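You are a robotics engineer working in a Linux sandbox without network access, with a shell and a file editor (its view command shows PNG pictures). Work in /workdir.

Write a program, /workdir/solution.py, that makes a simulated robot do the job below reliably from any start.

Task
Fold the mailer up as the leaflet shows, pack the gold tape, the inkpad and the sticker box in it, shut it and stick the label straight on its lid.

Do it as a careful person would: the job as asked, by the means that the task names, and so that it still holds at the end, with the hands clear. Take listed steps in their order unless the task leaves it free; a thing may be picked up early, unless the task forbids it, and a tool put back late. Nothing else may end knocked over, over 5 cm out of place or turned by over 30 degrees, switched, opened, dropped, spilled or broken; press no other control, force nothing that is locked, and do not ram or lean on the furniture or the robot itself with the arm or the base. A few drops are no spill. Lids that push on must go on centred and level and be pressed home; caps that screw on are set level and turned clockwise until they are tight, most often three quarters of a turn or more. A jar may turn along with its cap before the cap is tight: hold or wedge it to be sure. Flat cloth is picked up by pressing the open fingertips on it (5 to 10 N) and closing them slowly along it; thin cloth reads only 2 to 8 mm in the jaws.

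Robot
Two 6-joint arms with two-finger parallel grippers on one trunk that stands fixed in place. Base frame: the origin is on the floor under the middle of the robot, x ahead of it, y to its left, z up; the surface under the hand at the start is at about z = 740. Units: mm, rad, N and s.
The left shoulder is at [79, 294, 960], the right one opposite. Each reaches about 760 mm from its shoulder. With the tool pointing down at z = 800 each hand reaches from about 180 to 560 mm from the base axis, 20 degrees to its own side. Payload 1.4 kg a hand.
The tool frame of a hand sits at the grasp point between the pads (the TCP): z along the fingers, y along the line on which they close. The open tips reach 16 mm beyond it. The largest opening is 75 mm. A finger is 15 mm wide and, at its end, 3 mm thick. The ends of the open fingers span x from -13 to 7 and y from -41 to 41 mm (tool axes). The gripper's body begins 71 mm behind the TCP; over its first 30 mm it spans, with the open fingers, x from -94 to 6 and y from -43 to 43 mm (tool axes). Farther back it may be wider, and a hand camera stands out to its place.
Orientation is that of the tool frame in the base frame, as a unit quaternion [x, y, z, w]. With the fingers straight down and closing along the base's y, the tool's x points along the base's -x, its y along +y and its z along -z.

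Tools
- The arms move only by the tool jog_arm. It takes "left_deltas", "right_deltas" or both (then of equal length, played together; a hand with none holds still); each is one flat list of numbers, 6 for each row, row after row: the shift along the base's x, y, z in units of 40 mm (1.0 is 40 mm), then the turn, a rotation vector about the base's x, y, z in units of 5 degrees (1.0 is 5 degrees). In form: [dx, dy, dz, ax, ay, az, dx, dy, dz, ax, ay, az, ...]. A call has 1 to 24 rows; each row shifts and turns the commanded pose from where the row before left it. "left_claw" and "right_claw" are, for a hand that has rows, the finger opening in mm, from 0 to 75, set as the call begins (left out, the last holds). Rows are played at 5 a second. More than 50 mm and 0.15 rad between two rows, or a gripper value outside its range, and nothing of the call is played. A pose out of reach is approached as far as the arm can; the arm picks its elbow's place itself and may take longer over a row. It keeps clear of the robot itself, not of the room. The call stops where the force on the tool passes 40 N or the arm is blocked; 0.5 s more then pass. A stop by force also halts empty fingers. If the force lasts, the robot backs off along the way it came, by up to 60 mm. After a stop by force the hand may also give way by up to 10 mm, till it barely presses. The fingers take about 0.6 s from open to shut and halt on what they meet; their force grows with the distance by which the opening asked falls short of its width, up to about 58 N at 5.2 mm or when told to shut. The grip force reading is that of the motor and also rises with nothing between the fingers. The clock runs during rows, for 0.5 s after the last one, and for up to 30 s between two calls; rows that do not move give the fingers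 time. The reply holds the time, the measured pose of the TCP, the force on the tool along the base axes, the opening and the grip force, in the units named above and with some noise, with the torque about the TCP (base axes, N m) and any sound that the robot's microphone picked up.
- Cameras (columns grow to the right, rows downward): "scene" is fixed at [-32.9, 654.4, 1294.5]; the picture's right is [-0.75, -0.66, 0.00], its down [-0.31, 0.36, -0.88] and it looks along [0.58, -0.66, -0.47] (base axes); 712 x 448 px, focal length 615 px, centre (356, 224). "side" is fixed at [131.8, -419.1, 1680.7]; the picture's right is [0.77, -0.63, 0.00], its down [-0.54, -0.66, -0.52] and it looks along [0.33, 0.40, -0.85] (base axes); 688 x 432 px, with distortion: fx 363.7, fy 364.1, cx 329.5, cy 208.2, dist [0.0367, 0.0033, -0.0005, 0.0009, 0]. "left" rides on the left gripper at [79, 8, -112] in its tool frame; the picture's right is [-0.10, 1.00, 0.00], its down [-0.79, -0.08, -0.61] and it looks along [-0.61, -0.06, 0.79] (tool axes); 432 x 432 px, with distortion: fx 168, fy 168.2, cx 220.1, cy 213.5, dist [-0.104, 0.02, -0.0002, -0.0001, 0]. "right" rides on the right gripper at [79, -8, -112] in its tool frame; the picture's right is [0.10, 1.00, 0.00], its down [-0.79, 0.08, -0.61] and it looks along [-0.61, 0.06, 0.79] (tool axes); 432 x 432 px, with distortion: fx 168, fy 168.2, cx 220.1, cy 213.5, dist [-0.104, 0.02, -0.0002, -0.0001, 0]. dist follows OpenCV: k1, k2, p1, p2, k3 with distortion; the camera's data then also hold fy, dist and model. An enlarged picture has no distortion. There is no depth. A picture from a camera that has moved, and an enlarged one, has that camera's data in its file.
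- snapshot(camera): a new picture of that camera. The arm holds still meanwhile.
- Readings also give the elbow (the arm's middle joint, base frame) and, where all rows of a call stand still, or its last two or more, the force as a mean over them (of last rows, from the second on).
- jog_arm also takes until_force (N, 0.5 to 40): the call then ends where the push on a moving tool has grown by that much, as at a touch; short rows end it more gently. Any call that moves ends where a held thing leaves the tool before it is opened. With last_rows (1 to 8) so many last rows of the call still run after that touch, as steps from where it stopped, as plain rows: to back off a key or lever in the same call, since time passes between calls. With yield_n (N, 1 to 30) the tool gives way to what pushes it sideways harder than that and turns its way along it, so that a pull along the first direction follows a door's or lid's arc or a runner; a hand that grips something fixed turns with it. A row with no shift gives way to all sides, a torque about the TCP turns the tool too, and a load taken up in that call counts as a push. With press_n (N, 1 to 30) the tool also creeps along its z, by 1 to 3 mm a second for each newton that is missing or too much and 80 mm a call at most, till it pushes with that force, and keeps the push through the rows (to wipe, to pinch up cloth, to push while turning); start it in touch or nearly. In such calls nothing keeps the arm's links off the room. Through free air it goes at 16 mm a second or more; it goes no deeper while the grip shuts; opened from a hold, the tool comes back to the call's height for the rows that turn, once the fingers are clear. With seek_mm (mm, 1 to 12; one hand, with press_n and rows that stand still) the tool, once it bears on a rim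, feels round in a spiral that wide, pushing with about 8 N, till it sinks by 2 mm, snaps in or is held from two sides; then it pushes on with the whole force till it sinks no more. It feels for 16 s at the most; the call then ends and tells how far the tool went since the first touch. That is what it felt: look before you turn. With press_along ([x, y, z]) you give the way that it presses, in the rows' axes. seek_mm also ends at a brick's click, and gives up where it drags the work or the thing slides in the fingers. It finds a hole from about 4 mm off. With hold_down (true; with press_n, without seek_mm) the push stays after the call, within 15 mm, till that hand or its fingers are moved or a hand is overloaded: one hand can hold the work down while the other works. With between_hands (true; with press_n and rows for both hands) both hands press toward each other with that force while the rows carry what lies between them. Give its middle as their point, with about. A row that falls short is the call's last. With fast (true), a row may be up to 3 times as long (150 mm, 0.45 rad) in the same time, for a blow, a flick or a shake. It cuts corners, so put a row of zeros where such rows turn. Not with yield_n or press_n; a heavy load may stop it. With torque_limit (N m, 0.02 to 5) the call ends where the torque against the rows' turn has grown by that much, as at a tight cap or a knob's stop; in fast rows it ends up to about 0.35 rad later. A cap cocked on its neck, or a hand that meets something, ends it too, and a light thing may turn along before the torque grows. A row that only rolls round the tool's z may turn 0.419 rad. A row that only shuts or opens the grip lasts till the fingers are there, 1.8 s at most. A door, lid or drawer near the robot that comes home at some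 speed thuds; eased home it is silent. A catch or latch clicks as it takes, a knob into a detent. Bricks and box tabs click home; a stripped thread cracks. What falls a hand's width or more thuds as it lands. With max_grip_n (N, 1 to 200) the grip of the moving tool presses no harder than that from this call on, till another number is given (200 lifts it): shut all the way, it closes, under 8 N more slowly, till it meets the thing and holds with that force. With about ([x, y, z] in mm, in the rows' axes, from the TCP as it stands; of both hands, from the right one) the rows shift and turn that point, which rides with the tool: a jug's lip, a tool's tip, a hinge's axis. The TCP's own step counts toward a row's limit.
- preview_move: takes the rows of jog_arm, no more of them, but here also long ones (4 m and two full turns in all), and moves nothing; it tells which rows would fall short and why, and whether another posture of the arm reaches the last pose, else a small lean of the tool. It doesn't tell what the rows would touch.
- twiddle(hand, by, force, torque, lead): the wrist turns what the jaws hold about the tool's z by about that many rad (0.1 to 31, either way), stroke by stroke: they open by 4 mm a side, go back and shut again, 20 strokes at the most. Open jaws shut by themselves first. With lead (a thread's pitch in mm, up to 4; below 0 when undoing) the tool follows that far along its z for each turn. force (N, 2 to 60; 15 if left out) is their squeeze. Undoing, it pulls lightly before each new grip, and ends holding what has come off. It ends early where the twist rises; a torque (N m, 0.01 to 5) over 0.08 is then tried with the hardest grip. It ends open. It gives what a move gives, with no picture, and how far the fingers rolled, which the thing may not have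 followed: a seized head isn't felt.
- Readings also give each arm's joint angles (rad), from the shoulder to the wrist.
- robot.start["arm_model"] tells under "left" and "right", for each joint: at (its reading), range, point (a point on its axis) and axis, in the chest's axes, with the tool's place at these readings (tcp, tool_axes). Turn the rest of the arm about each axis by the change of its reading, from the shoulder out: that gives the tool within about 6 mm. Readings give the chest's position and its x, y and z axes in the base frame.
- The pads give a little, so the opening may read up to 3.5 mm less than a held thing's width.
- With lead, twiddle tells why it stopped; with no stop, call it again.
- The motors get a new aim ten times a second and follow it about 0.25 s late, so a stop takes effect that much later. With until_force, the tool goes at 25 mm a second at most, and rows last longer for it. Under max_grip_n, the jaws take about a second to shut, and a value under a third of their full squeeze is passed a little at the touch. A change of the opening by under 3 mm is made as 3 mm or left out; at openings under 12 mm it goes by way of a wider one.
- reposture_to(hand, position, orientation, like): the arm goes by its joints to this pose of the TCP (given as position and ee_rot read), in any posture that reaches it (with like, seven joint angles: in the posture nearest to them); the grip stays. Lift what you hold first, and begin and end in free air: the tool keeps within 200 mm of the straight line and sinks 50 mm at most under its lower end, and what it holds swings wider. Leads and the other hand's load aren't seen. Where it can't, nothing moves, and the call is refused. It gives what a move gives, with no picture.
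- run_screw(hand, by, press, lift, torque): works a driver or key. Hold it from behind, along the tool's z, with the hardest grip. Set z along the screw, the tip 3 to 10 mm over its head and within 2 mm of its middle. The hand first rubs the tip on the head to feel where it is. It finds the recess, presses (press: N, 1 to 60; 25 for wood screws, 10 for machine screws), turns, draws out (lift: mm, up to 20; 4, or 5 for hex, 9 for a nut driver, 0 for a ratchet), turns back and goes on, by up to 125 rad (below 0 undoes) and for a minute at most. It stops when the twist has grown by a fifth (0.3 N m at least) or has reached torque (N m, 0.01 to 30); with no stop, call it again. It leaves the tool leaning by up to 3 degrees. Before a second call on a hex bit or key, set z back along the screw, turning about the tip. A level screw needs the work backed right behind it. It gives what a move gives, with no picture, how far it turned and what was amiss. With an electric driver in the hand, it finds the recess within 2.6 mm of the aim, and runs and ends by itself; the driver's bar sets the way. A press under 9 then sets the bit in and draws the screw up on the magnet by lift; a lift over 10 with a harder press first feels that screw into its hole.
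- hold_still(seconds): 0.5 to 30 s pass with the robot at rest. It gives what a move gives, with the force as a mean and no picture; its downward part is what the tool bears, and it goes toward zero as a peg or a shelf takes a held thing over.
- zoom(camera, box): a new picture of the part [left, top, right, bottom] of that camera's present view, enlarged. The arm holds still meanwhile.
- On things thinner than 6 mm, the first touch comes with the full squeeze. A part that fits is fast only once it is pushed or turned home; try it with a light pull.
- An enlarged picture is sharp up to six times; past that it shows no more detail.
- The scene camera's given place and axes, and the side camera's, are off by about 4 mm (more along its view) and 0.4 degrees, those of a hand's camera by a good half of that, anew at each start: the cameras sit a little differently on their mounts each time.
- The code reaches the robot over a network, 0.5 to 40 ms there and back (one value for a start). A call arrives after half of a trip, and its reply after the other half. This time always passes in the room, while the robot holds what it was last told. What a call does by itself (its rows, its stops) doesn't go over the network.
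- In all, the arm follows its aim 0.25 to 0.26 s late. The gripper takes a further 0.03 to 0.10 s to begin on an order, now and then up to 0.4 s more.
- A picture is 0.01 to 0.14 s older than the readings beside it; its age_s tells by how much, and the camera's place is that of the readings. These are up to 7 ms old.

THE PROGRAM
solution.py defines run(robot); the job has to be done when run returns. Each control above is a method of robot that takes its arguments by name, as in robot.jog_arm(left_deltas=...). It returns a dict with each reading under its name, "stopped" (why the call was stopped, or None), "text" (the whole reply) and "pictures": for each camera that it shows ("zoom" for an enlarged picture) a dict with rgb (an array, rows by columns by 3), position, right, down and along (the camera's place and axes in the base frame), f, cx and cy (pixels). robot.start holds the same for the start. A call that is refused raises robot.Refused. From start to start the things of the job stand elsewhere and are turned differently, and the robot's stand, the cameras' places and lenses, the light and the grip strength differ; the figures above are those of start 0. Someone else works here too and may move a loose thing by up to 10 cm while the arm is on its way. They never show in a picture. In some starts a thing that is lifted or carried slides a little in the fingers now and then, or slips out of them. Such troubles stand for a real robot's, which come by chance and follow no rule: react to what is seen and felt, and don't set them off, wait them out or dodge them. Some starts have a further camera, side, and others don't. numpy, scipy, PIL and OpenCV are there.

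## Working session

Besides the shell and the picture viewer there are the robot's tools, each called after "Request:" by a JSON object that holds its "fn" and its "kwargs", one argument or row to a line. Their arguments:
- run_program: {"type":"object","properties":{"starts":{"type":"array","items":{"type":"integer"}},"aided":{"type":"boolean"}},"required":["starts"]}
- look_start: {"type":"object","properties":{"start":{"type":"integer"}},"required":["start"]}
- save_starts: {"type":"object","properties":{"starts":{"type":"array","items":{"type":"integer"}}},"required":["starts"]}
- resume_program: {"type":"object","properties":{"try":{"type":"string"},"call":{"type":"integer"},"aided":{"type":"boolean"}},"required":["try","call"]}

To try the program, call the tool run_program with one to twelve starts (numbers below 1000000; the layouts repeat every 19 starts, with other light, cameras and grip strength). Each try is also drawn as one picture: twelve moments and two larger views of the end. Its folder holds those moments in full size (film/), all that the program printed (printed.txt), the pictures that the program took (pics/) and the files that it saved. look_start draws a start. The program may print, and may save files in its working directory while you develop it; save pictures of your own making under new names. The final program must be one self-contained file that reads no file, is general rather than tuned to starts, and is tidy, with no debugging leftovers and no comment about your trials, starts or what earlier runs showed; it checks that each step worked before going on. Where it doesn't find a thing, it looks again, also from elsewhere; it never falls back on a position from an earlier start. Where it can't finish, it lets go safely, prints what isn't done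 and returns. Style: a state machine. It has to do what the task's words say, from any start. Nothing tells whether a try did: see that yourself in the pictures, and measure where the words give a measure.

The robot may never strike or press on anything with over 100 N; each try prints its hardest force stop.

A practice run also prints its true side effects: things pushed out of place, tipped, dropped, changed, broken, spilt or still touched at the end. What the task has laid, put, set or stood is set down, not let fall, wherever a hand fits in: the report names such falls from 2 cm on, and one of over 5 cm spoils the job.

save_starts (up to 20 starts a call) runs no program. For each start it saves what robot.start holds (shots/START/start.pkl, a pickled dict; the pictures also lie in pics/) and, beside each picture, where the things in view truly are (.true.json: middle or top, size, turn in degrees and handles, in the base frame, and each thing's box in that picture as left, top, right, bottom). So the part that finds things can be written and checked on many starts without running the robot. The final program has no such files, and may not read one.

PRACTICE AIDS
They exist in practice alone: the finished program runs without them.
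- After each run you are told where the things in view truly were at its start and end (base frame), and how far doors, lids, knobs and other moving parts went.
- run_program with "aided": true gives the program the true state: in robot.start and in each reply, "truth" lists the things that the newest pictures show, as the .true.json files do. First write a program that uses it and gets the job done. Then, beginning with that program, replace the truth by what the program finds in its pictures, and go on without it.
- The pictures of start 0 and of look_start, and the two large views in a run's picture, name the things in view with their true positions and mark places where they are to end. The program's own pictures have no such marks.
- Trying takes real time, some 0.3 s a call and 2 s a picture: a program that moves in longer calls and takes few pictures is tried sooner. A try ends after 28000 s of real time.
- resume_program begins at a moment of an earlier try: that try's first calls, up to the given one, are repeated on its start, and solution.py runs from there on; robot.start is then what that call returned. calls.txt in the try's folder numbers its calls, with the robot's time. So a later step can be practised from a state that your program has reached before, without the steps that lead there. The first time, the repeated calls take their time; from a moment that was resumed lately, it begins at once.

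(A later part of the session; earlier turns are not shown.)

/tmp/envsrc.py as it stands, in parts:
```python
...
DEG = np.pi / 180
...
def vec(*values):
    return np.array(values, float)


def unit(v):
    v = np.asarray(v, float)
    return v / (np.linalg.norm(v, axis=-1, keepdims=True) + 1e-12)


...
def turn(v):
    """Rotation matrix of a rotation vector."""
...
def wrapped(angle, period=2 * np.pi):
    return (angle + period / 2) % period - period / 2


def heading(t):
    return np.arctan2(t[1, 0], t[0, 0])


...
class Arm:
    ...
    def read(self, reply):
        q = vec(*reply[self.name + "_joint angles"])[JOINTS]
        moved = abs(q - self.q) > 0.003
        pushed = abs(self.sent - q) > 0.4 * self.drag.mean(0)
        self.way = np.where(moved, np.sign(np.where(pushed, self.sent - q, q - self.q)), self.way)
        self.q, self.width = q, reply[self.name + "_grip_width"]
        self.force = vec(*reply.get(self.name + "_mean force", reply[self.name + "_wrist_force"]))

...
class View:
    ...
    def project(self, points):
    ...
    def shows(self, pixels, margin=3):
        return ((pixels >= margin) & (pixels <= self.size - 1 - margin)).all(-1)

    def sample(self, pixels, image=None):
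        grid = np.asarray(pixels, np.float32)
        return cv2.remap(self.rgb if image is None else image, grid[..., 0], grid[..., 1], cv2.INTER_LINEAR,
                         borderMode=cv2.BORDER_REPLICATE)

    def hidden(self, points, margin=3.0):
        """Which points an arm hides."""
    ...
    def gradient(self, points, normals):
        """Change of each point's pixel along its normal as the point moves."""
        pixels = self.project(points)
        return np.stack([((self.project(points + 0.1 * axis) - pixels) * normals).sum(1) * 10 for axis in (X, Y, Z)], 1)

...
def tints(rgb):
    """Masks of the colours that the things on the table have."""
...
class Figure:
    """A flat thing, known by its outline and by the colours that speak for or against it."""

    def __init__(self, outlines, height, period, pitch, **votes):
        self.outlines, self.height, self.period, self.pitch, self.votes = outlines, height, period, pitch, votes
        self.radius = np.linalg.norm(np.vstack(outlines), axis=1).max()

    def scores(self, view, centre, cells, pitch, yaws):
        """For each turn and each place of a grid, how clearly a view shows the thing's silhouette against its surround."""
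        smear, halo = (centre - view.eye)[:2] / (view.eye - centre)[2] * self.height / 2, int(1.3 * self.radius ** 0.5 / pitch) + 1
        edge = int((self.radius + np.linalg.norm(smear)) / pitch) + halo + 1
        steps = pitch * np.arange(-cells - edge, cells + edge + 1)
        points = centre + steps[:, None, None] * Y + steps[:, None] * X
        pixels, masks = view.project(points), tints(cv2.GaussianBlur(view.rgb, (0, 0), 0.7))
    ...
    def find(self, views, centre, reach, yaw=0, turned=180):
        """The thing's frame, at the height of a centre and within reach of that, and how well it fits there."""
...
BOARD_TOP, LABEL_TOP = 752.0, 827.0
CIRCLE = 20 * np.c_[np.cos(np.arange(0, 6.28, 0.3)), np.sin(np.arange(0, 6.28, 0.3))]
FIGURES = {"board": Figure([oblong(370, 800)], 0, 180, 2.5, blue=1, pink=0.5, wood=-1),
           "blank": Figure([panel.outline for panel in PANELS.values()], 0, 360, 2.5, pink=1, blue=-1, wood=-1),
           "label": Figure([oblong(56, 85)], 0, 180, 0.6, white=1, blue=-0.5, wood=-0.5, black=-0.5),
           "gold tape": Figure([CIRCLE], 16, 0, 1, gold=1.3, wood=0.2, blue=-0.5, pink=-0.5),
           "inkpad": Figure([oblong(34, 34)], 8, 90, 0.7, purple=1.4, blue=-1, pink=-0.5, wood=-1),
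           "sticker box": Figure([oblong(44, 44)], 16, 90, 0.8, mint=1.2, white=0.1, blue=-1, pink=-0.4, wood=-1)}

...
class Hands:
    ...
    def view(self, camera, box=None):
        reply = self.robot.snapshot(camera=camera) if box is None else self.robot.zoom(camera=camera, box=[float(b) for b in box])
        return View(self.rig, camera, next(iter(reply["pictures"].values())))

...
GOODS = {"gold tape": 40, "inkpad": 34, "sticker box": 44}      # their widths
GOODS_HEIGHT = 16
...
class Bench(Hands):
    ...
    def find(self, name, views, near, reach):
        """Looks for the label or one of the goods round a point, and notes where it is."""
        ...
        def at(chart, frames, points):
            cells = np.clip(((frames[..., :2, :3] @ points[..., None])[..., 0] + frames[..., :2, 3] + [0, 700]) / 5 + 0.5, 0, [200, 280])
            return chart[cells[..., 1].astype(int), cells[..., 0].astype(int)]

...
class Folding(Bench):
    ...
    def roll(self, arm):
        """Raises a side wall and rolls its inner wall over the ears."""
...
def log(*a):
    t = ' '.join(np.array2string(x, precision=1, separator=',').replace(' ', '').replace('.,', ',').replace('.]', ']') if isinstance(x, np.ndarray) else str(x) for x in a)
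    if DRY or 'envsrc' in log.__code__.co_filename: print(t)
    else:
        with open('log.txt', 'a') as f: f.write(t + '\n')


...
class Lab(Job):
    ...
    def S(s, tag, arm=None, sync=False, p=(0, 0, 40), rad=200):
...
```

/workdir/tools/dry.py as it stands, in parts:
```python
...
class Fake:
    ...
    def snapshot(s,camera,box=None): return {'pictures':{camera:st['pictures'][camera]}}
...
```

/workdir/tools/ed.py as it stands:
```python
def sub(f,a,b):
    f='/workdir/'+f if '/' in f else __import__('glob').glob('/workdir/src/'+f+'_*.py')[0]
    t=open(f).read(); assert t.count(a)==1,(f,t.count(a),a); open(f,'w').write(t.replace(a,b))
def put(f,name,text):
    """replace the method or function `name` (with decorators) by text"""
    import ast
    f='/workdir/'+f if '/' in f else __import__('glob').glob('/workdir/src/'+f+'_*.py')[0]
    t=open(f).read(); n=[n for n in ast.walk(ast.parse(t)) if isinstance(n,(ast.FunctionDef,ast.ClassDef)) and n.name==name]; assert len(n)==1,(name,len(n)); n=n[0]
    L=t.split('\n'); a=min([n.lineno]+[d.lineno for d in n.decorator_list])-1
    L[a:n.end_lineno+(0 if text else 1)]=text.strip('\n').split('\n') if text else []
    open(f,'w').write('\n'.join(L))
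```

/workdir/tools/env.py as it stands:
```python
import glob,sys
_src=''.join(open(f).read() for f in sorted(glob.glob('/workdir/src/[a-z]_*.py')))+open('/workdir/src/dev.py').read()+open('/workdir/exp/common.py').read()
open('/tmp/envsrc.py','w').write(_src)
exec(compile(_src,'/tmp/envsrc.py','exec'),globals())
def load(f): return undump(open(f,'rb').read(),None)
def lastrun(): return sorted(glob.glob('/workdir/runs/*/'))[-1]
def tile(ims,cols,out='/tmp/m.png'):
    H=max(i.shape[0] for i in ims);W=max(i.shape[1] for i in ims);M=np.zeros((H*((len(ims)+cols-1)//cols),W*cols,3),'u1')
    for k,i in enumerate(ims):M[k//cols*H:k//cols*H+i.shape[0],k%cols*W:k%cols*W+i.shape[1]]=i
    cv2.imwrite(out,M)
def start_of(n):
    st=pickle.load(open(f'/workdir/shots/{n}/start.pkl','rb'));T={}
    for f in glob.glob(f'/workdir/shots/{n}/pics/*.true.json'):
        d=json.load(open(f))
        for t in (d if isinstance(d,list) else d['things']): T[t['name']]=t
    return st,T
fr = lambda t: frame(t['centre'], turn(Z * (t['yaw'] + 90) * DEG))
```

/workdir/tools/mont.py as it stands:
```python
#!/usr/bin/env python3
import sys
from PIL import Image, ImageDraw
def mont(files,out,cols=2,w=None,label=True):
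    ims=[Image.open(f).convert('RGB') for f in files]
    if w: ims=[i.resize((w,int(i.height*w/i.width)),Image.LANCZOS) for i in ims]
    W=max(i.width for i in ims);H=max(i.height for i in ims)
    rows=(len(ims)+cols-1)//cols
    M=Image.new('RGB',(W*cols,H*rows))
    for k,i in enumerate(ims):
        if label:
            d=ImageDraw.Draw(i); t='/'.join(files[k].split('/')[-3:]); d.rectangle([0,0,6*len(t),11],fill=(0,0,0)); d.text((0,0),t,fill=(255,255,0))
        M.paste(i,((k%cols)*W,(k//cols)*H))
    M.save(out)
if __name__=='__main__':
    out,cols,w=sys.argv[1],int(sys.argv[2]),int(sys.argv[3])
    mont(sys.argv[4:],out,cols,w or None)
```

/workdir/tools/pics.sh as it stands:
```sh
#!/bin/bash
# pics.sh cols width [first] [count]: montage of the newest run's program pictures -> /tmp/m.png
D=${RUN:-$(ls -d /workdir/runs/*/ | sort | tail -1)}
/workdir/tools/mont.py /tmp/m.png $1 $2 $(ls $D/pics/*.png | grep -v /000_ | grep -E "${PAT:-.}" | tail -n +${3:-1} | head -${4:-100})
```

```bash
cd /workdir && cut -c1-150 runs/090_start5/log.txt | tail -42; RUN=runs/090_start5 tools/pics.sh 3 460 19 6
```

```text
#111 saw 0.68   at [428,23,0] err [-1.1,-0.4,0.2]
     r [20,-31,1] miss [-4,-4,-4] F [3,-2,20] w 25.9
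#118 saw 0.54  front=63(53) at [428,23,0] err [5.1,-1.3,-0.5]
     l [-95,35,19] miss [0,0,-0] F [-1,-0,-1] w 0.0
     l [-74,36,34] miss [4,1,-1] F [-3,-1,-3] w 0.0
     l [-57,36,40] miss [4,1,-2] F [-6,0,0] w 0.0
     l [-47,37,38] miss [-0,2,-4] F [-6,0,0] w 0.0
     l [-37,38,31] miss [-3,3,-6] F [-6,-0,2] w 0.0
     l [-32,37,27] miss [-9,2,-3] F [-6,2,8] w 0.0
     l [-32,38,26] miss [-9,3,-3] F [-6,0,7] w 0.0
#127 F 9.1 reached 133 front=139 LFE=-8 RFE=-8 [428,23,753,0,0]
     l [-32,38,26] miss [-9,3,-4] F [-5,-0,8] w 0.0
#129 F 11.6 reached 134  [428,23,753,0,0]
     l [-32,39,25] miss [-8,4,-5] F [-5,-1,8] w 0.0
#131 F 14.2 reached 136 LFE=-12 RFE=-12 [428,23,753,0,0]
     l [-31,39,23] miss [-7,4,-6] F [-6,-1,10] w 0.0
#133 F 16.8 reached 139 front=142 LFE=-15 RFE=-15 [428,23,753,0,0]
     l [-29,39,23] miss [-6,4,-7] F [-7,-1,13] w 0.0
#135 F 19.4 reached 142 LFE=-19 RFE=-19 [428,23,753,0,0]
     l [-29,40,21] miss [-5,5,-9] F [-7,-2,15] w 0.0
#137 F 22.0 reached 145 front=145 LFE=-24 RFE=-24 [428,23,753,0,0]
#139 bent 147 F 22.0 front=148 LFE=-31 RFE=-31 [428,23,753,0,0]
     l [-107,38,10] miss [-4,3,-3] F [0,-0,1] w 0.0
#143 saw 0.67 front=88 LFE=-14 RFE=-14 LFE=-14(-1) RFE=-14(-1) at [428,23,0] err [-1.8,-0.5,0.1]
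#162 saw 0.87 lid=8 LBE=-3 LFE=-14(-1) at [427,17,-2] err [-2,-1.4,0.6]
back 136.57579682149827 9.909165797310708
[50,-70,15] 23.425763828204026
#166 over 0.3 back=140 lid=4 RBE=-8 [427,17,753,-2,0]
     r [19,-53,34] miss [-6,-3,-0] F [1,0,4] w 0.0
#168 over 0.6 back=144 lid=0 RBE=-15 [427,17,753,-2,0]
     r [15,-53,31] miss [-10,-3,-4] F [4,1,10] w 0.0
#170 over 0.8 back=147 lid=-3 RBE=-23 [427,17,753,-2,0]
     r [12,-54,27] miss [-12,-4,-7] F [6,2,14] w 0.0
#172 over 1.0 back=150 lid=-6 RBE=-32 [427,17,753,-2,0]
     r [8,-55,24] miss [-16,-5,-11] F [6,1,19] w 0.0
#173 over  [427,17,753,-2,0]
#183 saw 0.70 LBE=-41 lid=-6(4) LFE=-14(-1) LBE=-41(-2) RFE=-14(-1) at [442,22,1] err [-2.6,-0.5,0.4]
back 90.35563174985018 3.6562795903268066
== set 183 t 291
```

View /tmp/m.png

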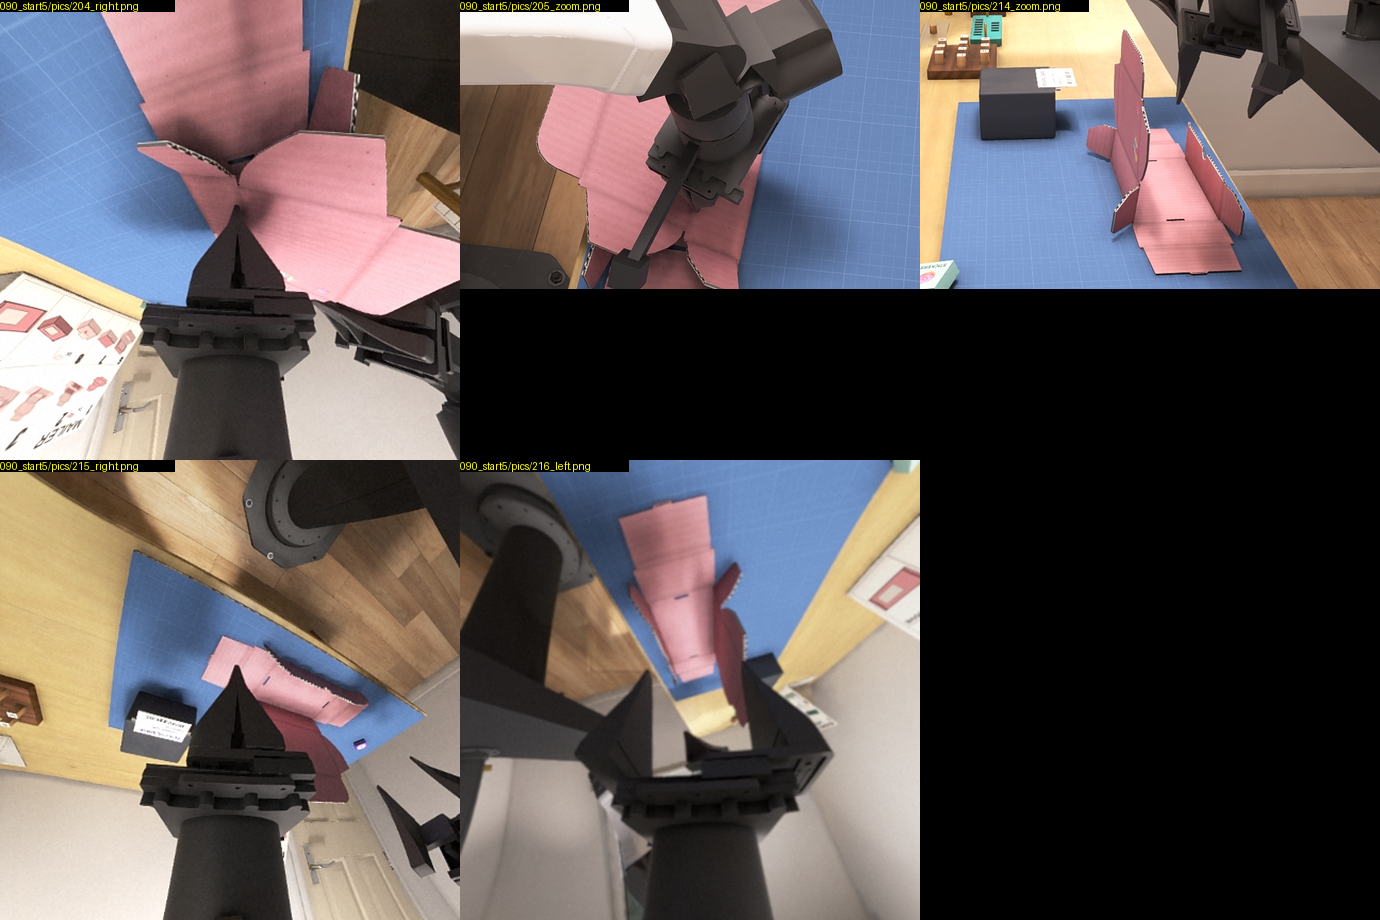

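```bash
cd /workdir; echo "--- 16"; head -32 runs/089_start16/log.txt | cut -c1-170 | tail -22; echo "--- 23"; cut -c1-170 runs/089_start23/log.txt | head -48; echo "--- 31"; cut -c1-170 runs/089_start31/log.txt | head -50
```

```text
--- 16
== raise_walls 27 t 29
#32 saw 0.95   at [422,24,-1] err [-1.5,0,-0.4]
#37 saw 0.94   at [422,24,-1] err [-1.3,0.8,-0.4]
#43 saw 0.93   at [422,24,-1] err [-0.9,0.8,-0.3]
#65 flicked front=5 back=41 [435,24,788,-2,41]
#67 saw 0.93 front=1 back=10 back=10(-0) at [422,24,-2] err [-0.7,0.1,0.5]
   ! 77 stops so far: 1, the hardest at 40 N
   ! 77 stopped in row 8 (left hand): the force on the tool passed its limit at 40 N (the readings are from after the stop); the commanded pose is now the mea
TROUBLE <run_path>.Trouble: a move was stopped: stopped in row 8 (left hand): the force on the tool passed its limit at 40 N (the readings are from after the stop); the c
   ! 78 stops so far: 1, the hardest at 40 N
   ! 79 stops so far: 1, the hardest at 40 N
   ! 80 stops so far: 1, the hardest at 40 N
   ! 81 stops so far: 1, the hardest at 40 N
   ! 82 stops so far: 1, the hardest at 40 N
   ! 83 stops so far: 1, the hardest at 40 N
   ! 84 stops so far: 1, the hardest at 40 N
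   ! 85 stops so far: 1, the hardest at 40 N
   ! 86 stops so far: 1, the hardest at 40 N
   ! 87 stops so far: 1, the hardest at 40 N
#90 saw 0.62   at [441,20,-4] err [-0.2,-0,0.4]
== arrange1 90 t 141
placed [440.8,20,-3.6] edge 29
--- 23
== survey 0 t 0
#10 saw 0.92   at [262,-26,1] err [-0.3,-1.8,-0.1]
#15 saw 0.88   at [262,-26,1] err [-1.4,-2.7,-0.2]
#20 saw 0.91   at [262,-26,1] err [-1.9,-1.5,-0.2]
#22 gold tape 0.34 [1.3,-3,0]
#22 inkpad 0.73 [0.3,-3.1,1.6]
#22 sticker box 0.80 [3.8,-2.5,-4]
#24 label 0.59 [-2.6,-2.3,-0.3]
== arrange 27 t 29
placed [260.1,-27.5,0.8] edge 6
shove plan 626 [-30,-197.5,0] 2
no plan plan_shove l [(-inf, ('reach', 0), [0.0, 0.0])] (-15.0, ('trunk', 3), [180.0, 8.0])
#32 saw 0.89   at [262,-26,1] err [-1.3,-1.6,-0.2]
expect [268.9,-0.5,-0.3]
#39 saw 0.94   at [270,5,-1] err [-1.5,-1.6,-0.1]
placed [268.5,3.4,-1.1] edge 16
shove plan 518 [-47,-176,0] 3
#44 saw 0.92   at [270,5,-1] err [-1,-0.8,-0.1]
expect [284,3.6,7.5]
#53 saw 0.93   at [270,5,-1] err [-1.1,-1,-0.1]
placed [268.9,4,-1.1] edge 16
shove plan 515 [-47,-176,0] 3
#58 saw 0.92   at [270,5,-1] err [-1,-1,-0.1]
expect [284,3.4,7.5]
#67 saw 0.92   at [270,5,-1] err [-1.2,-1.5,-0.1]
placed [268.8,3.5,-1.1] edge 16
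shove plan 516 [-47,-176,0] 3
#72 saw 0.92   at [270,5,-1] err [-1,-1,-0.1]
expect [284,3.4,7.5]
#81 saw 0.92   at [270,5,-1] err [-0.9,-1.7,-0.1]
placed [269.1,3.3,-1.1] edge 17
shove plan 513 [-47,-176,0] 3
#86 saw 0.91   at [270,5,-1] err [-0.9,-1.4,-0.1]
expect [284.1,3,7.5]
#95 saw 0.91   at [270,5,-1] err [-1,-1.5,-0.1]
placed [269,3.5,-1.1] edge 16
shove plan 514 [-47,-176,0] 3
#100 saw 0.93   at [270,5,-1] err [-1,-1.6,-0.1]
expect [284,2.8,7.5]
#109 saw 0.88   at [270,5,-1] err [-0.9,-2,-0.1]
placed [269.1,3,-1.1] edge 17
shove plan 512 [-47,-176,0] 3
#114 saw 0.92   at [270,5,-1] err [-0.6,-1.3,-0.1]
expect [284.4,3.2,7.5]
#123 saw 0.93   at [270,5,-1] err [-0.7,-2,-0.1]
placed [269.3,3,-1.1] edge 17
shove plan 511 [-47,-176,0] 3
#128 saw 0.92   at [270,5,-1] err [-0.6,-1.5,-0.1]
--- 31
== survey 0 t 0
#10 saw 0.94   at [298,86,10] err [-0,1.9,0.2]
#15 saw 0.94   at [298,86,10] err [1,0.8,0.2]
#20 saw 0.95   at [298,86,10] err [-0.1,0.1,0.1]
#22 gold tape 0.34 [-0.7,-1.3,-0]
#22 inkpad 0.58 [0.7,0.2,-1.9]
#22 sticker box 0.72 [2.8,0.1,0.5]
#24 label 0.41 [109.6,-130.3,-0.2]
== arrange 27 t 31
placed [297.9,86.1,10.1] edge 14
shove plan 302 [72,134.7,0] 6
#32 saw 0.92   at [298,86,10] err [0.3,-0.3,0.2]
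expect [319.1,44.4,-5.9]
#39 saw 0.93   at [314,42,-2] err [-0.9,-1,-0.5]
placed [313.1,41,-2.5] edge 40
== raise_walls 39 t 54
#44 saw 0.92   at [314,42,-2] err [-1,-0.9,-0.5]
#49 saw 0.90   at [314,42,-2] err [-0.8,-0.8,-0.5]
#55 saw 0.90   at [314,42,-2] err [-0.8,-0.6,-0.4]
   ! 66 left hand out of reach, approached as far as the arm can: row 1 (row 1: the arm would meet the robot's body; short by 7.0 mm and 0.017 rad)
TROUBLE <run_path>.Trouble: a move was stopped: out of reach raise_walls:1749 flick:1397 settle:474 send:356
   ! 69 left hand out of reach, approached as far as the arm can: row 1 (row 1: the arm would meet the robot's body; short by 19.0 mm and 0.035 rad)
#79 saw 0.75   at [230,-52,-1] err [0.7,0.6,-0.1]
== arrange1 79 t 127
placed [230.7,-51.4,-1.1] edge -39
shove plan 921 [-30,197.5,0] 1
no plan plan_shove l [(-23.0, ('trunk', 2), [-0.0, 0.0])] (-7.0, ('trunk', 2), [-20.0, -16.0])
no plan plan_shove r [(-23.0, ('trunk', 2), [-0.0, 0.0])] (-23.0, ('trunk', 2), [-0.0, 0.0])
shove plan 949 [30,-197.5,0] 1
#84 saw 0.83   at [230,-52,-1] err [0.8,-0.1,0]
   ! 88 stops so far: 1
   ! 88 stopped in row 5 (right hand): the arm was blocked (hand on something outside); the commanded pose is now the measured one
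TROUBLE <run_path>.Trouble: a move was stopped: stopped in row 5 (right hand): the arm was blocked (hand on something outside); the commanded pose is now the measured one
   ! 89 stops so far: 1
   ! 90 stops so far: 1
   ! 91 stops so far: 1
   ! 92 stops so far: 1
   ! 93 stops so far: 1
   ! 94 stops so far: 1
   ! 95 stops so far: 1
   ! 96 stops so far: 1
   ! 97 right hand out of reach, approached as far as the arm can: row 8 (row 8: the arm would meet the robot's body; short by 9.0 mm and 0.017 rad)
   ! 97 stops so far: 1
#100 saw 0.72   at [231,-52,-1] err [-0.1,1.8,-0]
== arrange2 100 t 163
placed [230.9,-50.2,-1] edge -39
shove plan 922 [-30,197.5,0] 1
no plan plan_shove l [(-23.0, ('trunk', 2), [-0.0, 0.0])] (-7.0, ('trunk', 2), [-20.0, -16.0])
no plan plan_shove r [(-23.0, ('trunk', 2), [-0.0, 0.0])] (-23.0, ('trunk', 4), [20.0, 0.0])
shove plan 951 [30,-197.5,0] 1
```

```bash
cd /workdir && sed -n '66,80p' runs/089_start16/calls.txt | cut -c1-200; ls runs/089_start16/film runs/089_start23/film | tr '\n' ' '; cat > /tmp/t.py <<'E'
exec(open('/workdir/tools/env.py').read())
ims=[]
for f,k in (('089_start23/v44',1),('089_start23/v53',1),('089_start23/v44',0),('089_start16/v67',0),('089_start16/v90',0)):
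    v,m,t=load(f'/workdir/runs/{f}.pkl'); im=v[k].rgb[:,:,::-1]; ims.append(cv2.resize(im,None,fx=460/im.shape[1],fy=460/im.shape[1]))
n,v,*_=load('/workdir/runs/089_start31/f24l.pkl'); im=v[0].rgb[:,:,::-1]; ims.append(cv2.resize(im,None,fx=460/im.shape[1],fy=460/im.shape[1]))
tile(ims,3)
E
python3 /tmp/t.py
```

```text
66 99.5 s jog_arm
67 99.5 s snapshot
68 104.6 s jog_arm
69 105.9 s jog_arm
70 107.2 s jog_arm
71 110.5 s jog_arm
72 116.0 s hold_still
73 117.9 s jog_arm
74 119.2 s jog_arm
75 120.4 s jog_arm
76 123.8 s jog_arm
77 125.8 s jog_arm
78 126.8 s jog_arm
79 128.1 s jog_arm
80 129.8 s jog_arm
runs/089_start16/film: 00_0s.png 01_19s.png 02_59s.png 03_85s.png 04_110s.png 05_141s.png 06_266s.png 07_446s.png 08_634s.png 09_842s.png 10_1121s.png 11_1448s.png  runs/089_start23/film: 00_0s.png 01_19s.png 02_55s.png 03_79s.png 04_106s.png 05_133s.png 06_175s.png 07_220s.png 08_280s.png 09_350s.png 10_459s.png 11_537s.png 
```

View /tmp/m.png

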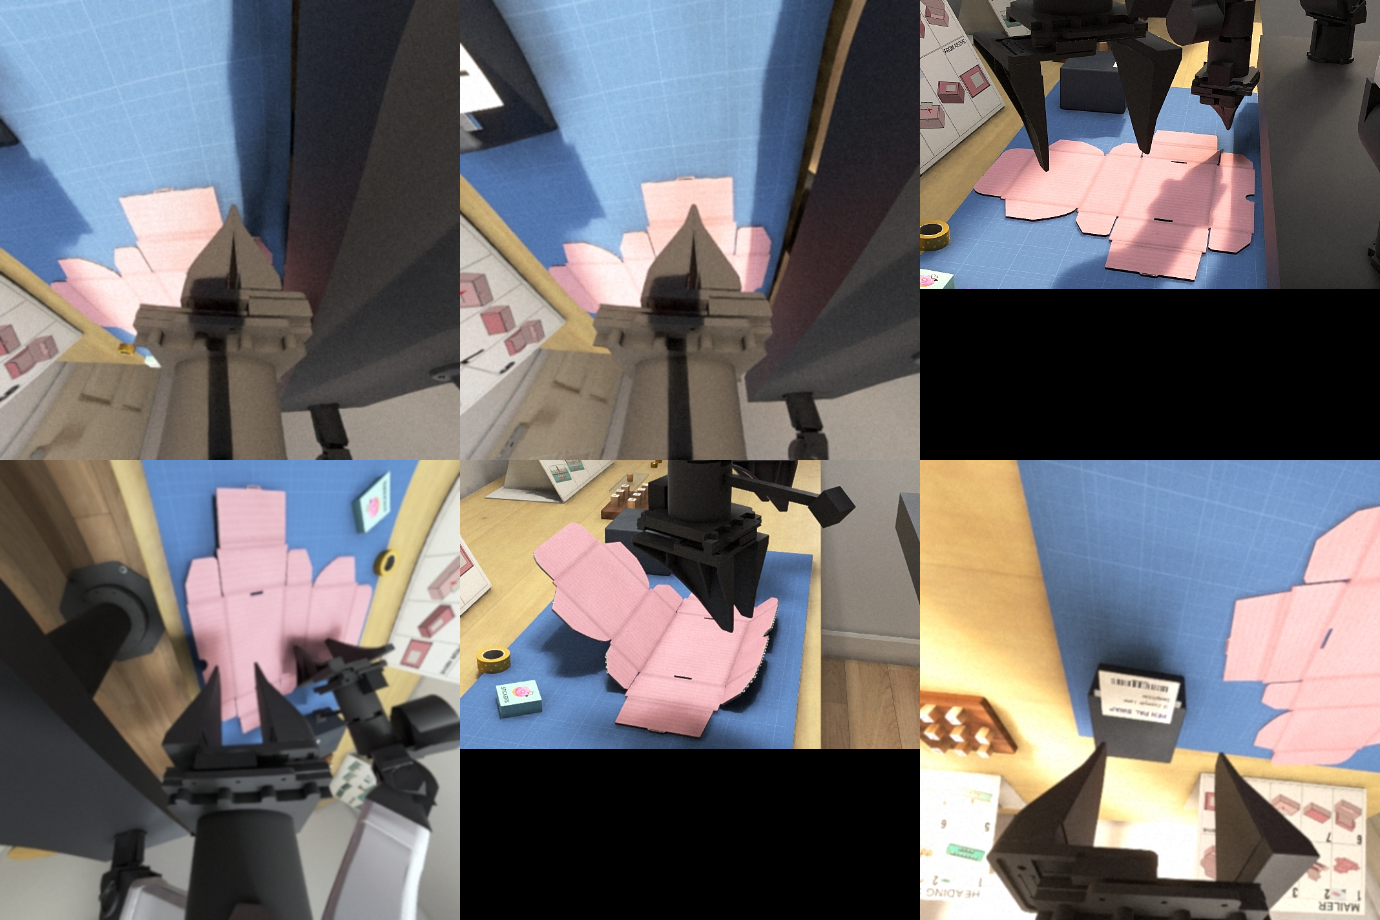

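```bash
cd /workdir && cat > solution.py <<'E'
def run(robot):
    print(robot.start['text'])
    for c in ('scene','side','left','right'): robot.snapshot(camera=c)
    def go(rows):
        r=robot.jog_arm(right_deltas=[float(x) for row in rows for x in row]); print(r['right_position'], r['right_ee_rot'], r['stopped'], [l[:260] for l in r['text'].split('\n') if 'reach' in l or 'command' in l])
    go([[0,0,.8,0,0,0]]*2)
    go([[.75,0,0,0,0,0]]*18)
    go([[0]*6]*2)
    go([[-.5,0,0,0,0,0]]*5)
    go([[-.5,0,0,0,0,0]]*5)
    go([[-.5,0,0,0,0,0]]*5)
    go([[0,.5,0,0,0,0]]*12)
    go([[0]*6]*2)
    go([[0,-.5,0,0,0,0]]*3)
    go([[0,-.5,0,0,0,0]]*3)
E
```

```text
(no output)
```

Request:
{"fn": "resume_program", "kwargs": {
  "try": "089_start16",
  "call": 77
}}

```text
start 16: the program ran to its end; ended at 139 s after 14 calls; force stops 1, the hardest at 40 N; side effects: swap box front is still touched; picture: runs/091_start16/film.png
truly, at the start (base frame, mm): mailer middle [422.0, 24.0, 753.0], turned -91.0 degrees; gold tape middle [677.0, 126.0, 760.0], turned 178.0 degrees; mailer inside top [426.0, 24.0, 755.0], turned -91.0 degrees; inkpad middle [628.0, 344.0, 760.0], turned 115.0 degrees; sticker box middle [613.0, 201.0, 760.0], turned 121.0 degrees; label middle [519.0, -269.0, 827.0], turned -91.0 degrees; mailer right front ear middle [343.0, -84.0, 753.0], turned to -0.0 degrees (shut 90.0, open 0.0); mailer front wall middle [345.0, 26.0, 753.0], turned to 0.0 degrees (shut 90.0, open 0.0); mailer right outer wall middle [419.0, -93.0, 753.0], turned to 0.0 degrees (shut 90.0, open 0.0); mailer left front ear middle [349.0, 135.0, 753.0], turned to -0.0 degrees (shut 90.0, open 0.0); mailer right wall top middle [418.0, -122.0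, 753.0], turned to -0.0 degrees (shut 90.0, open 0.0); mailer left inner wall middle [426.0, 197.0, 753.0], turned to -0.0 degrees (shut 90.0, open 0.0); mailer right inner wall middle [417.0, -150.0, 753.0], turned to -0.0 degrees (shut 90.0, open 0.0); mailer left wall top middle [425.0, 169.0, 753.0], turned to -0.0 degrees (shut 90.0, open 0.0); mailer left outer wall middle [425.0, 140.0, 753.0], turned to 0.0 degrees (shut 90.0, open 0.0); mailer right back ear middle [495.0, -88.0, 753.0], turned to 0.0 degrees (shut 90.0, open 0.0)
truly, at the end (base frame, mm): mailer middle [429.0, 21.0, 754.0], turned -92.0 degrees; gold tape middle [677.0, 126.0, 760.0], turned 178.0 degrees; mailer inside top [433.0, 21.0, 755.0], turned -92.0 degrees; inkpad middle [628.0, 344.0, 760.0], turned 115.0 degrees; sticker box middle [613.0, 201.0, 760.0], turned 121.0 degrees; label middle [519.0, -269.0, 827.0], turned -91.0 degrees; mailer front wall middle [375.0, 23.0, 779.0], turned to 83.0 degrees (shut 90.0, open 0.0); mailer left front ear middle [378.0, 132.0, 778.0], turned to -0.0 degrees (shut 90.0, open 0.0); mailer left outer wall middle [433.0, 138.0, 754.0], turned to 1.0 degrees (shut 90.0, open 0.0); mailer left wall top middle [433.0, 167.0, 754.0], turned to -0.0 degrees (shut 90.0, open 0.0); mailer back wall middle [500.0, 19.0, 771.0], turned to 41.6 degrees (shut 90.0, open 0.0); mailer left inner wall middle [434.0, 195.0, 755.0], turned to -0.0 degrees (shut 90.0, open 0.0); mailer left back ear middle [502.0, 129.0, 770.0], turned to 0.1 degrees (shut 90.0, open 0.0); blue project board middle [495.0, 22.0, 746.0], turned -91.0 degrees; mailer right front ear middle [372.0, -87.0, 778.0], turned to -0.0 degrees (shut 90.0, open 0.0); mailer right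 outer wall middle [426.0, -95.0, 754.0], turned to 1.0 degrees (shut 90.0, open 0.0)
truly, parts that move: mailer right front ear turns from 90 (shut) to 0 (open) degrees: -0 at the start, -0 to -0 on the way, -0 at the end; mailer front wall turns from 90 (shut) to 0 (open) degrees: 0 at the start, 0 to 83.1 on the way, 83 at the end; mailer right outer wall turns from 90 (shut) to 0 (open) degrees: 0 at the start, 0 to 1.3 on the way, 1 at the end; mailer left front ear turns from 90 (shut) to 0 (open) degrees: -0 at the start, -0 to -0 on the way, -0 at the end; mailer right wall top turns from 90 (shut) to 0 (open) degrees: -0 at the start, -0 to -0 on the way, -0 at the end; mailer left inner wall turns from 90 (shut) to 0 (open) degrees: -0 at the start, -0 to -0 on the way, -0 at the end; mailer right inner wall turns from 90 (shut) to 0 (open) degrees: -0 at the start, -0 to -0 on the way, -0 at the end; mailer left wall top turns from 90 (shut) to 0 (open) degrees: -0 at the start, -0 to -0 on the way, -0 at the end
time: 125.8
left_position: [372.1, 72.8, 807.5]
left_ee_rot: [0.712, 0.664, -0.131, 0.19]
left_wrist_force: [0.6, -1.6, 2.3]
left_ft_torque: [0.07, -0.11, 0.03]
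left_grip_width: 2.4
left_grasp_force: 56.2
left_joint angles: [0.574, 0.435, 0.0, 2.03, 0.356, 1.227, -1.011]
left_elbow: [170.1, 229.1, 1199.2]
right_position: [365.7, -175.9, 908.5]
right_ee_rot: [-0.208, 0.978, 0.022, 0.025]
right_wrist_force: [-0.5, -0.1, 0.2]
right_ft_torque: [0.02, -0.02, -0.01]
right_grip_width: 70.0
right_grasp_force: 0.1
right_joint angles: [0.374, 0.365, 0.0, 1.669, 1.052, 1.534, -0.045]
right_elbow: [166.1, -257.9, 1206.8]
left joints allow a turn about the tool's z of: [1.047, -3.142]
chest position: [-0.0, 0.0, 960.0]
chest axes: [[1.0, 0.0, 0.0], [0.0, 1.0, 0.0], [0.0, 0.0, 1.0]]
stops so far: 1, the hardest at 40 N
stopped in row 8 (left hand): the force on the tool passed its limit at 40 N (the readings are from after the stop); the commanded pose is now the measured one
[368.5, -175.6, 962.7] [-0.208, 0.977, 0.023, 0.026] None []
[460.7, -173.8, 973.1] [-0.203, 0.978, 0.022, 0.036] None ['right hand out of reach, approached as far as the arm can: row 4 (row 4: joint 4 at its end (1 is at the shoulder); short by 26.0 mm and 0.0 rad)']
[459.4, -174.4, 973.4] [-0.204, 0.978, 0.021, 0.032] None []
[359.5, -181.8, 970.5] [-0.212, 0.977, 0.02, 0.011] None []
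[262.1, -180.1, 972.2] [-0.213, 0.977, 0.024, 0.017] None []
[164.5, -174.6, 973.5] [-0.218, 0.975, 0.032, 0.029] None []
[159.6, 29.8, 971.8] [-0.212, 0.977, 0.029, 0.024] None ['right hand out of reach, approached as far as the arm can: row 11 (row 11: the arm would meet the other arm; short by 9.0 mm and 0.0 rad)']
[158.9, 28.9, 971.8] [-0.21, 0.977, 0.027, 0.022] None []
[157.3, -25.4, 972.8] [-0.2, 0.979, 0.016, 0.016] None []
[158.4, -86.3, 973.1] [-0.2, 0.979, 0.019, 0.022] None []
```

```bash
cd /workdir; cat > exp/goods.py <<'E'
exec(open('/workdir/tools/env.py').read())
import os
ims=[];res={}
COL={'pink':(200,150,255),'blue':(255,100,0),'wood':(60,120,160),'gold':(0,220,255),'mint':(120,255,120),'purple':(200,0,160),'white':(255,255,255),'black':(60,60,60)}
for f in sys.argv[1:]:
    name,views,near,reach,t=load(f)
    for v in views: v.rgb=v.rgb.astype('f4')
    if not t: continue
    level = BOARD_TOP + GOODS_HEIGHT - FIGURES[name].height / 2 if name in GOODS else LABEL_TOP
    place,fit=FIGURES[name].find(views,(*near[:2],level),reach)
    e=vec(*(place[:2,3]-t['centre'][:2]),wrapped(heading(place)/DEG-t['yaw'],90)*(name[0]!='g'))
    bad=fit<float(os.environ.get('FIT',.4)) or np.linalg.norm(e[:2])>7 or abs(e[2])>6
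    res.setdefault((name,reach),[]).append((fit,np.linalg.norm(e[:2]),abs(e[2])))
    if not bad: continue
    print(f[5:],reach,'%.2f'%fit,e,t['tilt'])
    v=views[0];u=v.project(vec(*t['centre']));h=int(v.focal[0]*(60 if name in GOODS else 110)/np.linalg.norm(vec(*t['centre'])-v.eye))
    m=np.zeros(v.rgb.shape,'u1')
    for n,k in tints(cv2.GaussianBlur(v.rgb,(0,0),.7)).items(): m[k]=COL.get(n,(0,0,255))
    for im in (v.rgb.astype('u1')[:,:,::-1],m):
        ims.append(cv2.resize(cv2.getRectSubPix(np.ascontiguousarray(im),(2*h,2*h),tuple(map(float,u))),(225,225)))
for k,r in res.items(): r=np.array(r);print(k,len(r),'fit min %.2f med %.2f  pos max %.1f  yaw max %.1f'%(r[:,0].min(),np.median(r[:,0]),r[:,1].max(),r[:,2].max()))
if ims: tile(ims[:24],6)
E
python3 exp/goods.py runs/089_start0/f{369g,385i,399i,402s,427s,442s}.pkl runs/089_start1/f{448i,464i,467g,482g,486s,503s}.pkl runs/089_start*/f22?.pkl
```

```text
089_start0/f369g.pkl 260 0.37 [-0.4  1.4  0. ] 0
089_start0/f399i.pkl 30 0.30 [ 3.  -1.7  0.9] 0
089_start0/f402s.pkl 45 0.38 [ -3.6   2.  -12.3] 0
089_start0/f442s.pkl 30 0.08 [-22.1 -18.3 -11.3] 0
089_start1/f464i.pkl 30 0.33 [ 4.  -1.3  2.3] 0
089_start1/f482g.pkl 30 0.27 [ 4.9 -0.5 -0. ] 0
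089_start10/f22g.pkl 260 0.37 [ 0.1  0.  -0. ] 0
089_start16/f22g.pkl 260 0.25 [ 1.  -3.2  0. ] 0
089_start23/f22g.pkl 260 0.34 [ 1.3 -3.   0. ] 0
089_start31/f22g.pkl 260 0.34 [-0.7 -1.3 -0. ] 0
089_start5/f22g.pkl 260 0.23 [-1.8  0.3 -0. ] 0
089_start5/f22s.pkl 260 0.36 [-0.3  0.7 -3.9] 24
('gold tape', 260) 9 fit min 0.23 med 0.37  pos max 3.3  yaw max 0.0
('inkpad', 45) 2 fit min 0.60 med 0.66  pos max 5.5  yaw max 0.9
('inkpad', 30) 2 fit min 0.30 med 0.32  pos max 4.3  yaw max 2.3
('sticker box', 45) 3 fit min 0.38 med 0.83  pos max 4.1  yaw max 12.3
('sticker box', 30) 2 fit min 0.08 med 0.27  pos max 28.7  yaw max 11.3
('gold tape', 45) 1 fit min 0.46 med 0.46  pos max 0.9  yaw max 0.0
('gold tape', 30) 1 fit min 0.27 med 0.27  pos max 5.0  yaw max 0.0
('inkpad', 260) 8 fit min 0.53 med 0.61  pos max 3.9  yaw max 4.9
('sticker box', 260) 8 fit min 0.36 med 0.82  pos max 4.5  yaw max 4.0
```

View /tmp/m.png

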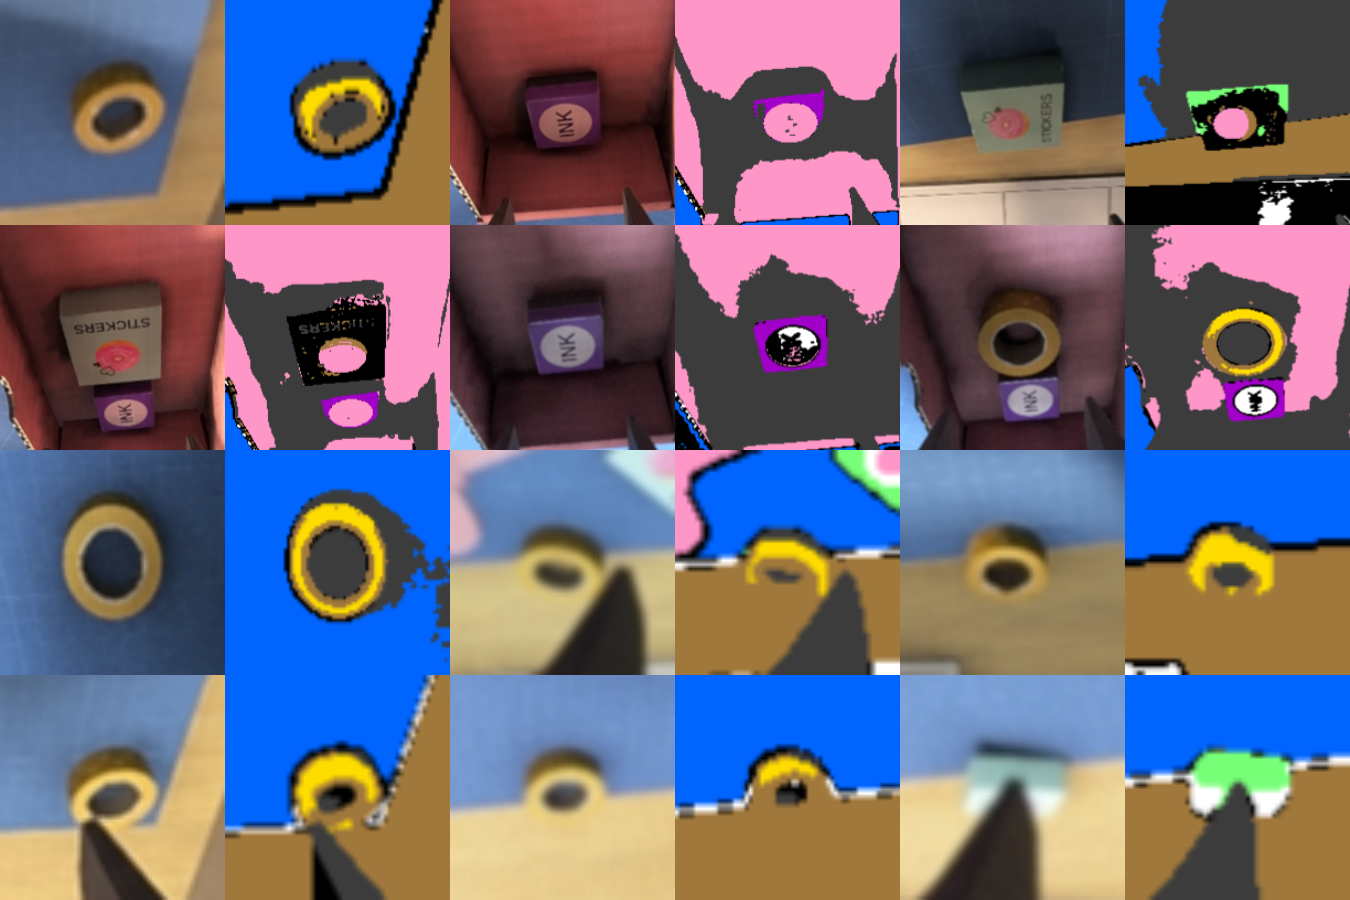

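```bash
cd /workdir && cat > /tmp/p.py <<'E'
exec(open('/workdir/tools/ed.py').read())
sub('d','''    """A flat thing, known by its outline and by the colours that speak for or against it."""

    def __init__(self, outlines, height, period, pitch, **votes):
        self.outlines, self.height, self.period, self.pitch, self.votes = outlines, height, period, pitch, votes
''','''    """A thing with a level top, known by its outline, the edges of its top and the colours that speak for or against it."""

    def __init__(self, outlines, height, period, pitch, edges=(), **votes):
        self.outlines, self.height, self.period, self.pitch, self.votes = outlines, height, period, pitch, votes
        self.edges = [scale * outlines[0] for scale in edges]
''')
put('d','scores','''    def charts(self, view, centre, cells, pitch):
        """A view laid out on a level grid: the vote of each cell's colour, and the doubled direction of its edge."""
        steps = pitch * np.arange(-cells, cells + 1)
        points = centre + steps[:, None, None] * Y + steps[:, None] * X
        rgb = cv2.GaussianBlur(view.rgb, (0, 0), max(0.7, 0.4 * pitch * view.focal[0] / np.linalg.norm(centre - view.eye)))
        pixels, masks = view.project(points), tints(rgb)
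        seen = view.shows(pixels) & ~view.hidden(points.reshape(-1, 3)).reshape(len(steps), -1)
        votes = view.sample(pixels, sum(np.float32(weight) * masks[name] for name, weight in self.votes.items()))
        dy, dx = np.gradient(view.sample(pixels, np.log(rgb + 15)), axis=(0, 1))
        doubled = ((dx + 1j * dy) ** 2).sum(2) / ((dx * dx + dy * dy).sum(2) + 0.002 * pitch)
        return (np.dstack([votes, doubled.real, doubled.imag]) * seen[..., None]).astype(np.float32)

    def stencil(self, yaw, smear, cells, halo, pitch):
        """What the charts hold round the thing, whose sides are smeared toward the camera."""
        axes, size = turn(yaw * DEG * Z)[:2, :2].T, 2 * cells + 1
        body, lines = np.zeros((4 * size, 4 * size), np.uint8), np.zeros((size, size), complex)
        for outline in self.outlines:
            corners = 4 * (np.vstack([outline @ axes, outline @ axes + smear]) / pitch + cells) + 1.5
            cv2.fillConvexPoly(body, cv2.convexHull((8 * corners).round().astype(np.int32)), 255, shift=3)
        body = cv2.resize(body, (size, size), interpolation=cv2.INTER_AREA).astype(np.float32)
        surround = cv2.dilate(body, cv2.getStructuringElement(cv2.MORPH_ELLIPSE, (2 * halo + 1,) * 2)) - body
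        for loop in self.edges:
            corners = loop @ axes / pitch + cells
            for a, b in zip(corners, np.roll(corners, -1, 0)):
                columns, rows = np.linspace(a, b, int(5 * np.linalg.norm(b - a)) + 1, False).round().astype(int).T
                np.add.at(lines, (rows, columns), -complex(*unit(b - a)) ** 2)
        lines = lines / max(abs(lines).sum(), 1)
        return np.dstack([body / body.sum() - surround / surround.sum(), lines.real, lines.imag]).astype(np.float32) / 2

    def scores(self, view, centre, cells, pitch, yaws):
        """For each turn and each place of a grid, how clearly a view shows the thing there."""
        smear = (view.eye - centre)[:2] * self.height / ((view.eye - centre)[2] + self.height)
        halo = int(1.3 * self.radius ** 0.5 / pitch) + 1
        edge = int((self.radius + np.linalg.norm(smear)) / pitch) + halo + 1
        charts = self.charts(view, centre, cells + edge, pitch)
        return np.array([cv2.matchTemplate(charts, self.stencil(yaw, smear, edge, halo, pitch), cv2.TM_CCORR) for yaw in yaws])
''')
sub('d','0, 180, 0.6, white','0, 180, 0.6, [1], white')
sub('d','[CIRCLE], 16, 0, 1, gold','[CIRCLE], 16, 0, 1, [1, 0.6], gold')
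sub('d','8, 90, 0.7, purple','8, 90, 0.7, [1], purple')
sub('d','16, 90, 0.8, mint','16, 90, 0.8, [1], mint')
sub('g','BOARD_TOP + GOODS_HEIGHT - FIGURES[name].height / 2 if','BOARD_TOP + GOODS_HEIGHT if')
sub('exp/goods.py','BOARD_TOP + GOODS_HEIGHT - FIGURES[name].height / 2 if','BOARD_TOP + GOODS_HEIGHT if')
sub('exp/goods.py',"    res.setdefault((name,reach),[]).append((fit,np.linalg.norm(e[:2]),abs(e[2])))","""    F=FIGURES[name];p=max(3*F.pitch,reach/80);c=int(reach/p)+1;S=F.scores(views[0],vec(*near[:2],level),c,p,np.arange(0,max(F.period,1),8)).max(0)
    g=p*np.arange(-c,c+1);S[np.hypot(g[None]+near[0]-t['centre'][0],g[:,None]+near[1]-t['centre'][1])<1.2*F.radius]=-1;r_,c_=np.unravel_index(S.argmax(),S.shape)
    other=F.find(views,(near[0]+g[c_],near[1]+g[r_],level),1)[1] if reach>100 else 0
    res.setdefault((name,reach),[]).append((fit,np.linalg.norm(e[:2]),abs(e[2]),other))""")
sub('exp/goods.py',"r[:,2].max()))","r[:,2].max()),'false %.2f'%r[:,3].max())")
E
python3 /tmp/p.py; FIT=.55 python3 exp/goods.py runs/089_start0/f{369g,385i,399i,402s,427s,442s}.pkl runs/089_start1/f{448i,464i,467g,482g,486s,503s}.pkl runs/089_start*/f2[246]?.pkl; cat > /tmp/t.py <<'E'
exec(open('/workdir/tools/env.py').read())
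for n in (456,458,460,464,472):
    name,views,near,reach,t=load(f'/workdir/runs/089_start0/f{n}s.pkl')
    for v in views: v.rgb=v.rgb.astype('f4')
    print([(k[0],)+(lambda p,f:(p[:2,3].round().tolist(),round(float(f),2)))(*FIGURES[k].find(views,(*near[:2],768),reach)) for k in GOODS])
E
python3 /tmp/t.py
```

```text
089_start0/f442s.pkl 30 0.52 [ 3.2 -2.5  0.8] 0
089_start16/f22g.pkl 260 0.49 [-48.9 218.2   0. ] 0
089_start5/f22g.pkl 260 0.54 [-1.3  0.5 -0. ] 0
089_start5/f22s.pkl 260 0.53 [-200.9  138.6    1.9] 24
089_start5/f24g.pkl 260 0.48 [-174.2  -32.4   -0. ] 0
('gold tape', 260) 11 fit min 0.48 med 0.68  pos max 223.6  yaw max 0.0 false 0.52
('inkpad', 45) 2 fit min 1.02 med 1.10  pos max 4.0  yaw max 1.0 false 0.00
('inkpad', 30) 2 fit min 0.81 med 0.82  pos max 3.1  yaw max 1.0 false 0.00
('sticker box', 45) 3 fit min 0.83 med 1.33  pos max 2.8  yaw max 1.1 false 0.00
('sticker box', 30) 2 fit min 0.52 med 0.74  pos max 4.1  yaw max 0.8 false 0.00
('gold tape', 45) 1 fit min 0.93 med 0.93  pos max 1.8  yaw max 0.0 false 0.00
('gold tape', 30) 1 fit min 0.76 med 0.76  pos max 3.5  yaw max 0.0 false 0.00
('inkpad', 260) 8 fit min 0.78 med 0.98  pos max 3.5  yaw max 1.4 false 0.47
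('sticker box', 260) 8 fit min 0.53 med 1.24  pos max 244.1  yaw max 1.9 false 0.54
('label', 260) 7 fit min 0.86 med 1.01  pos max 3.6  yaw max 0.5 false 0.76
[('g', [622.0, 377.0], 0.84), ('i', [613.0, 372.0], 0.46), ('s', [622.0, 378.0], 0.4)]
[('g', [622.0, 377.0], 0.79), ('i', [618.0, 368.0], 0.4), ('s', [614.0, 370.0], 0.37)]
[('g', [620.0, 376.0], 0.86), ('i', [610.0, 381.0], 0.45), ('s', [620.0, 376.0], 0.41)]
[('g', [621.0, 377.0], 0.84), ('i', [611.0, 373.0], 0.44), ('s', [622.0, 378.0], 0.4)]
[('g', [621.0, 377.0], 0.85), ('i', [610.0, 374.0], 0.44), ('s', [621.0, 378.0], 0.39)]
```

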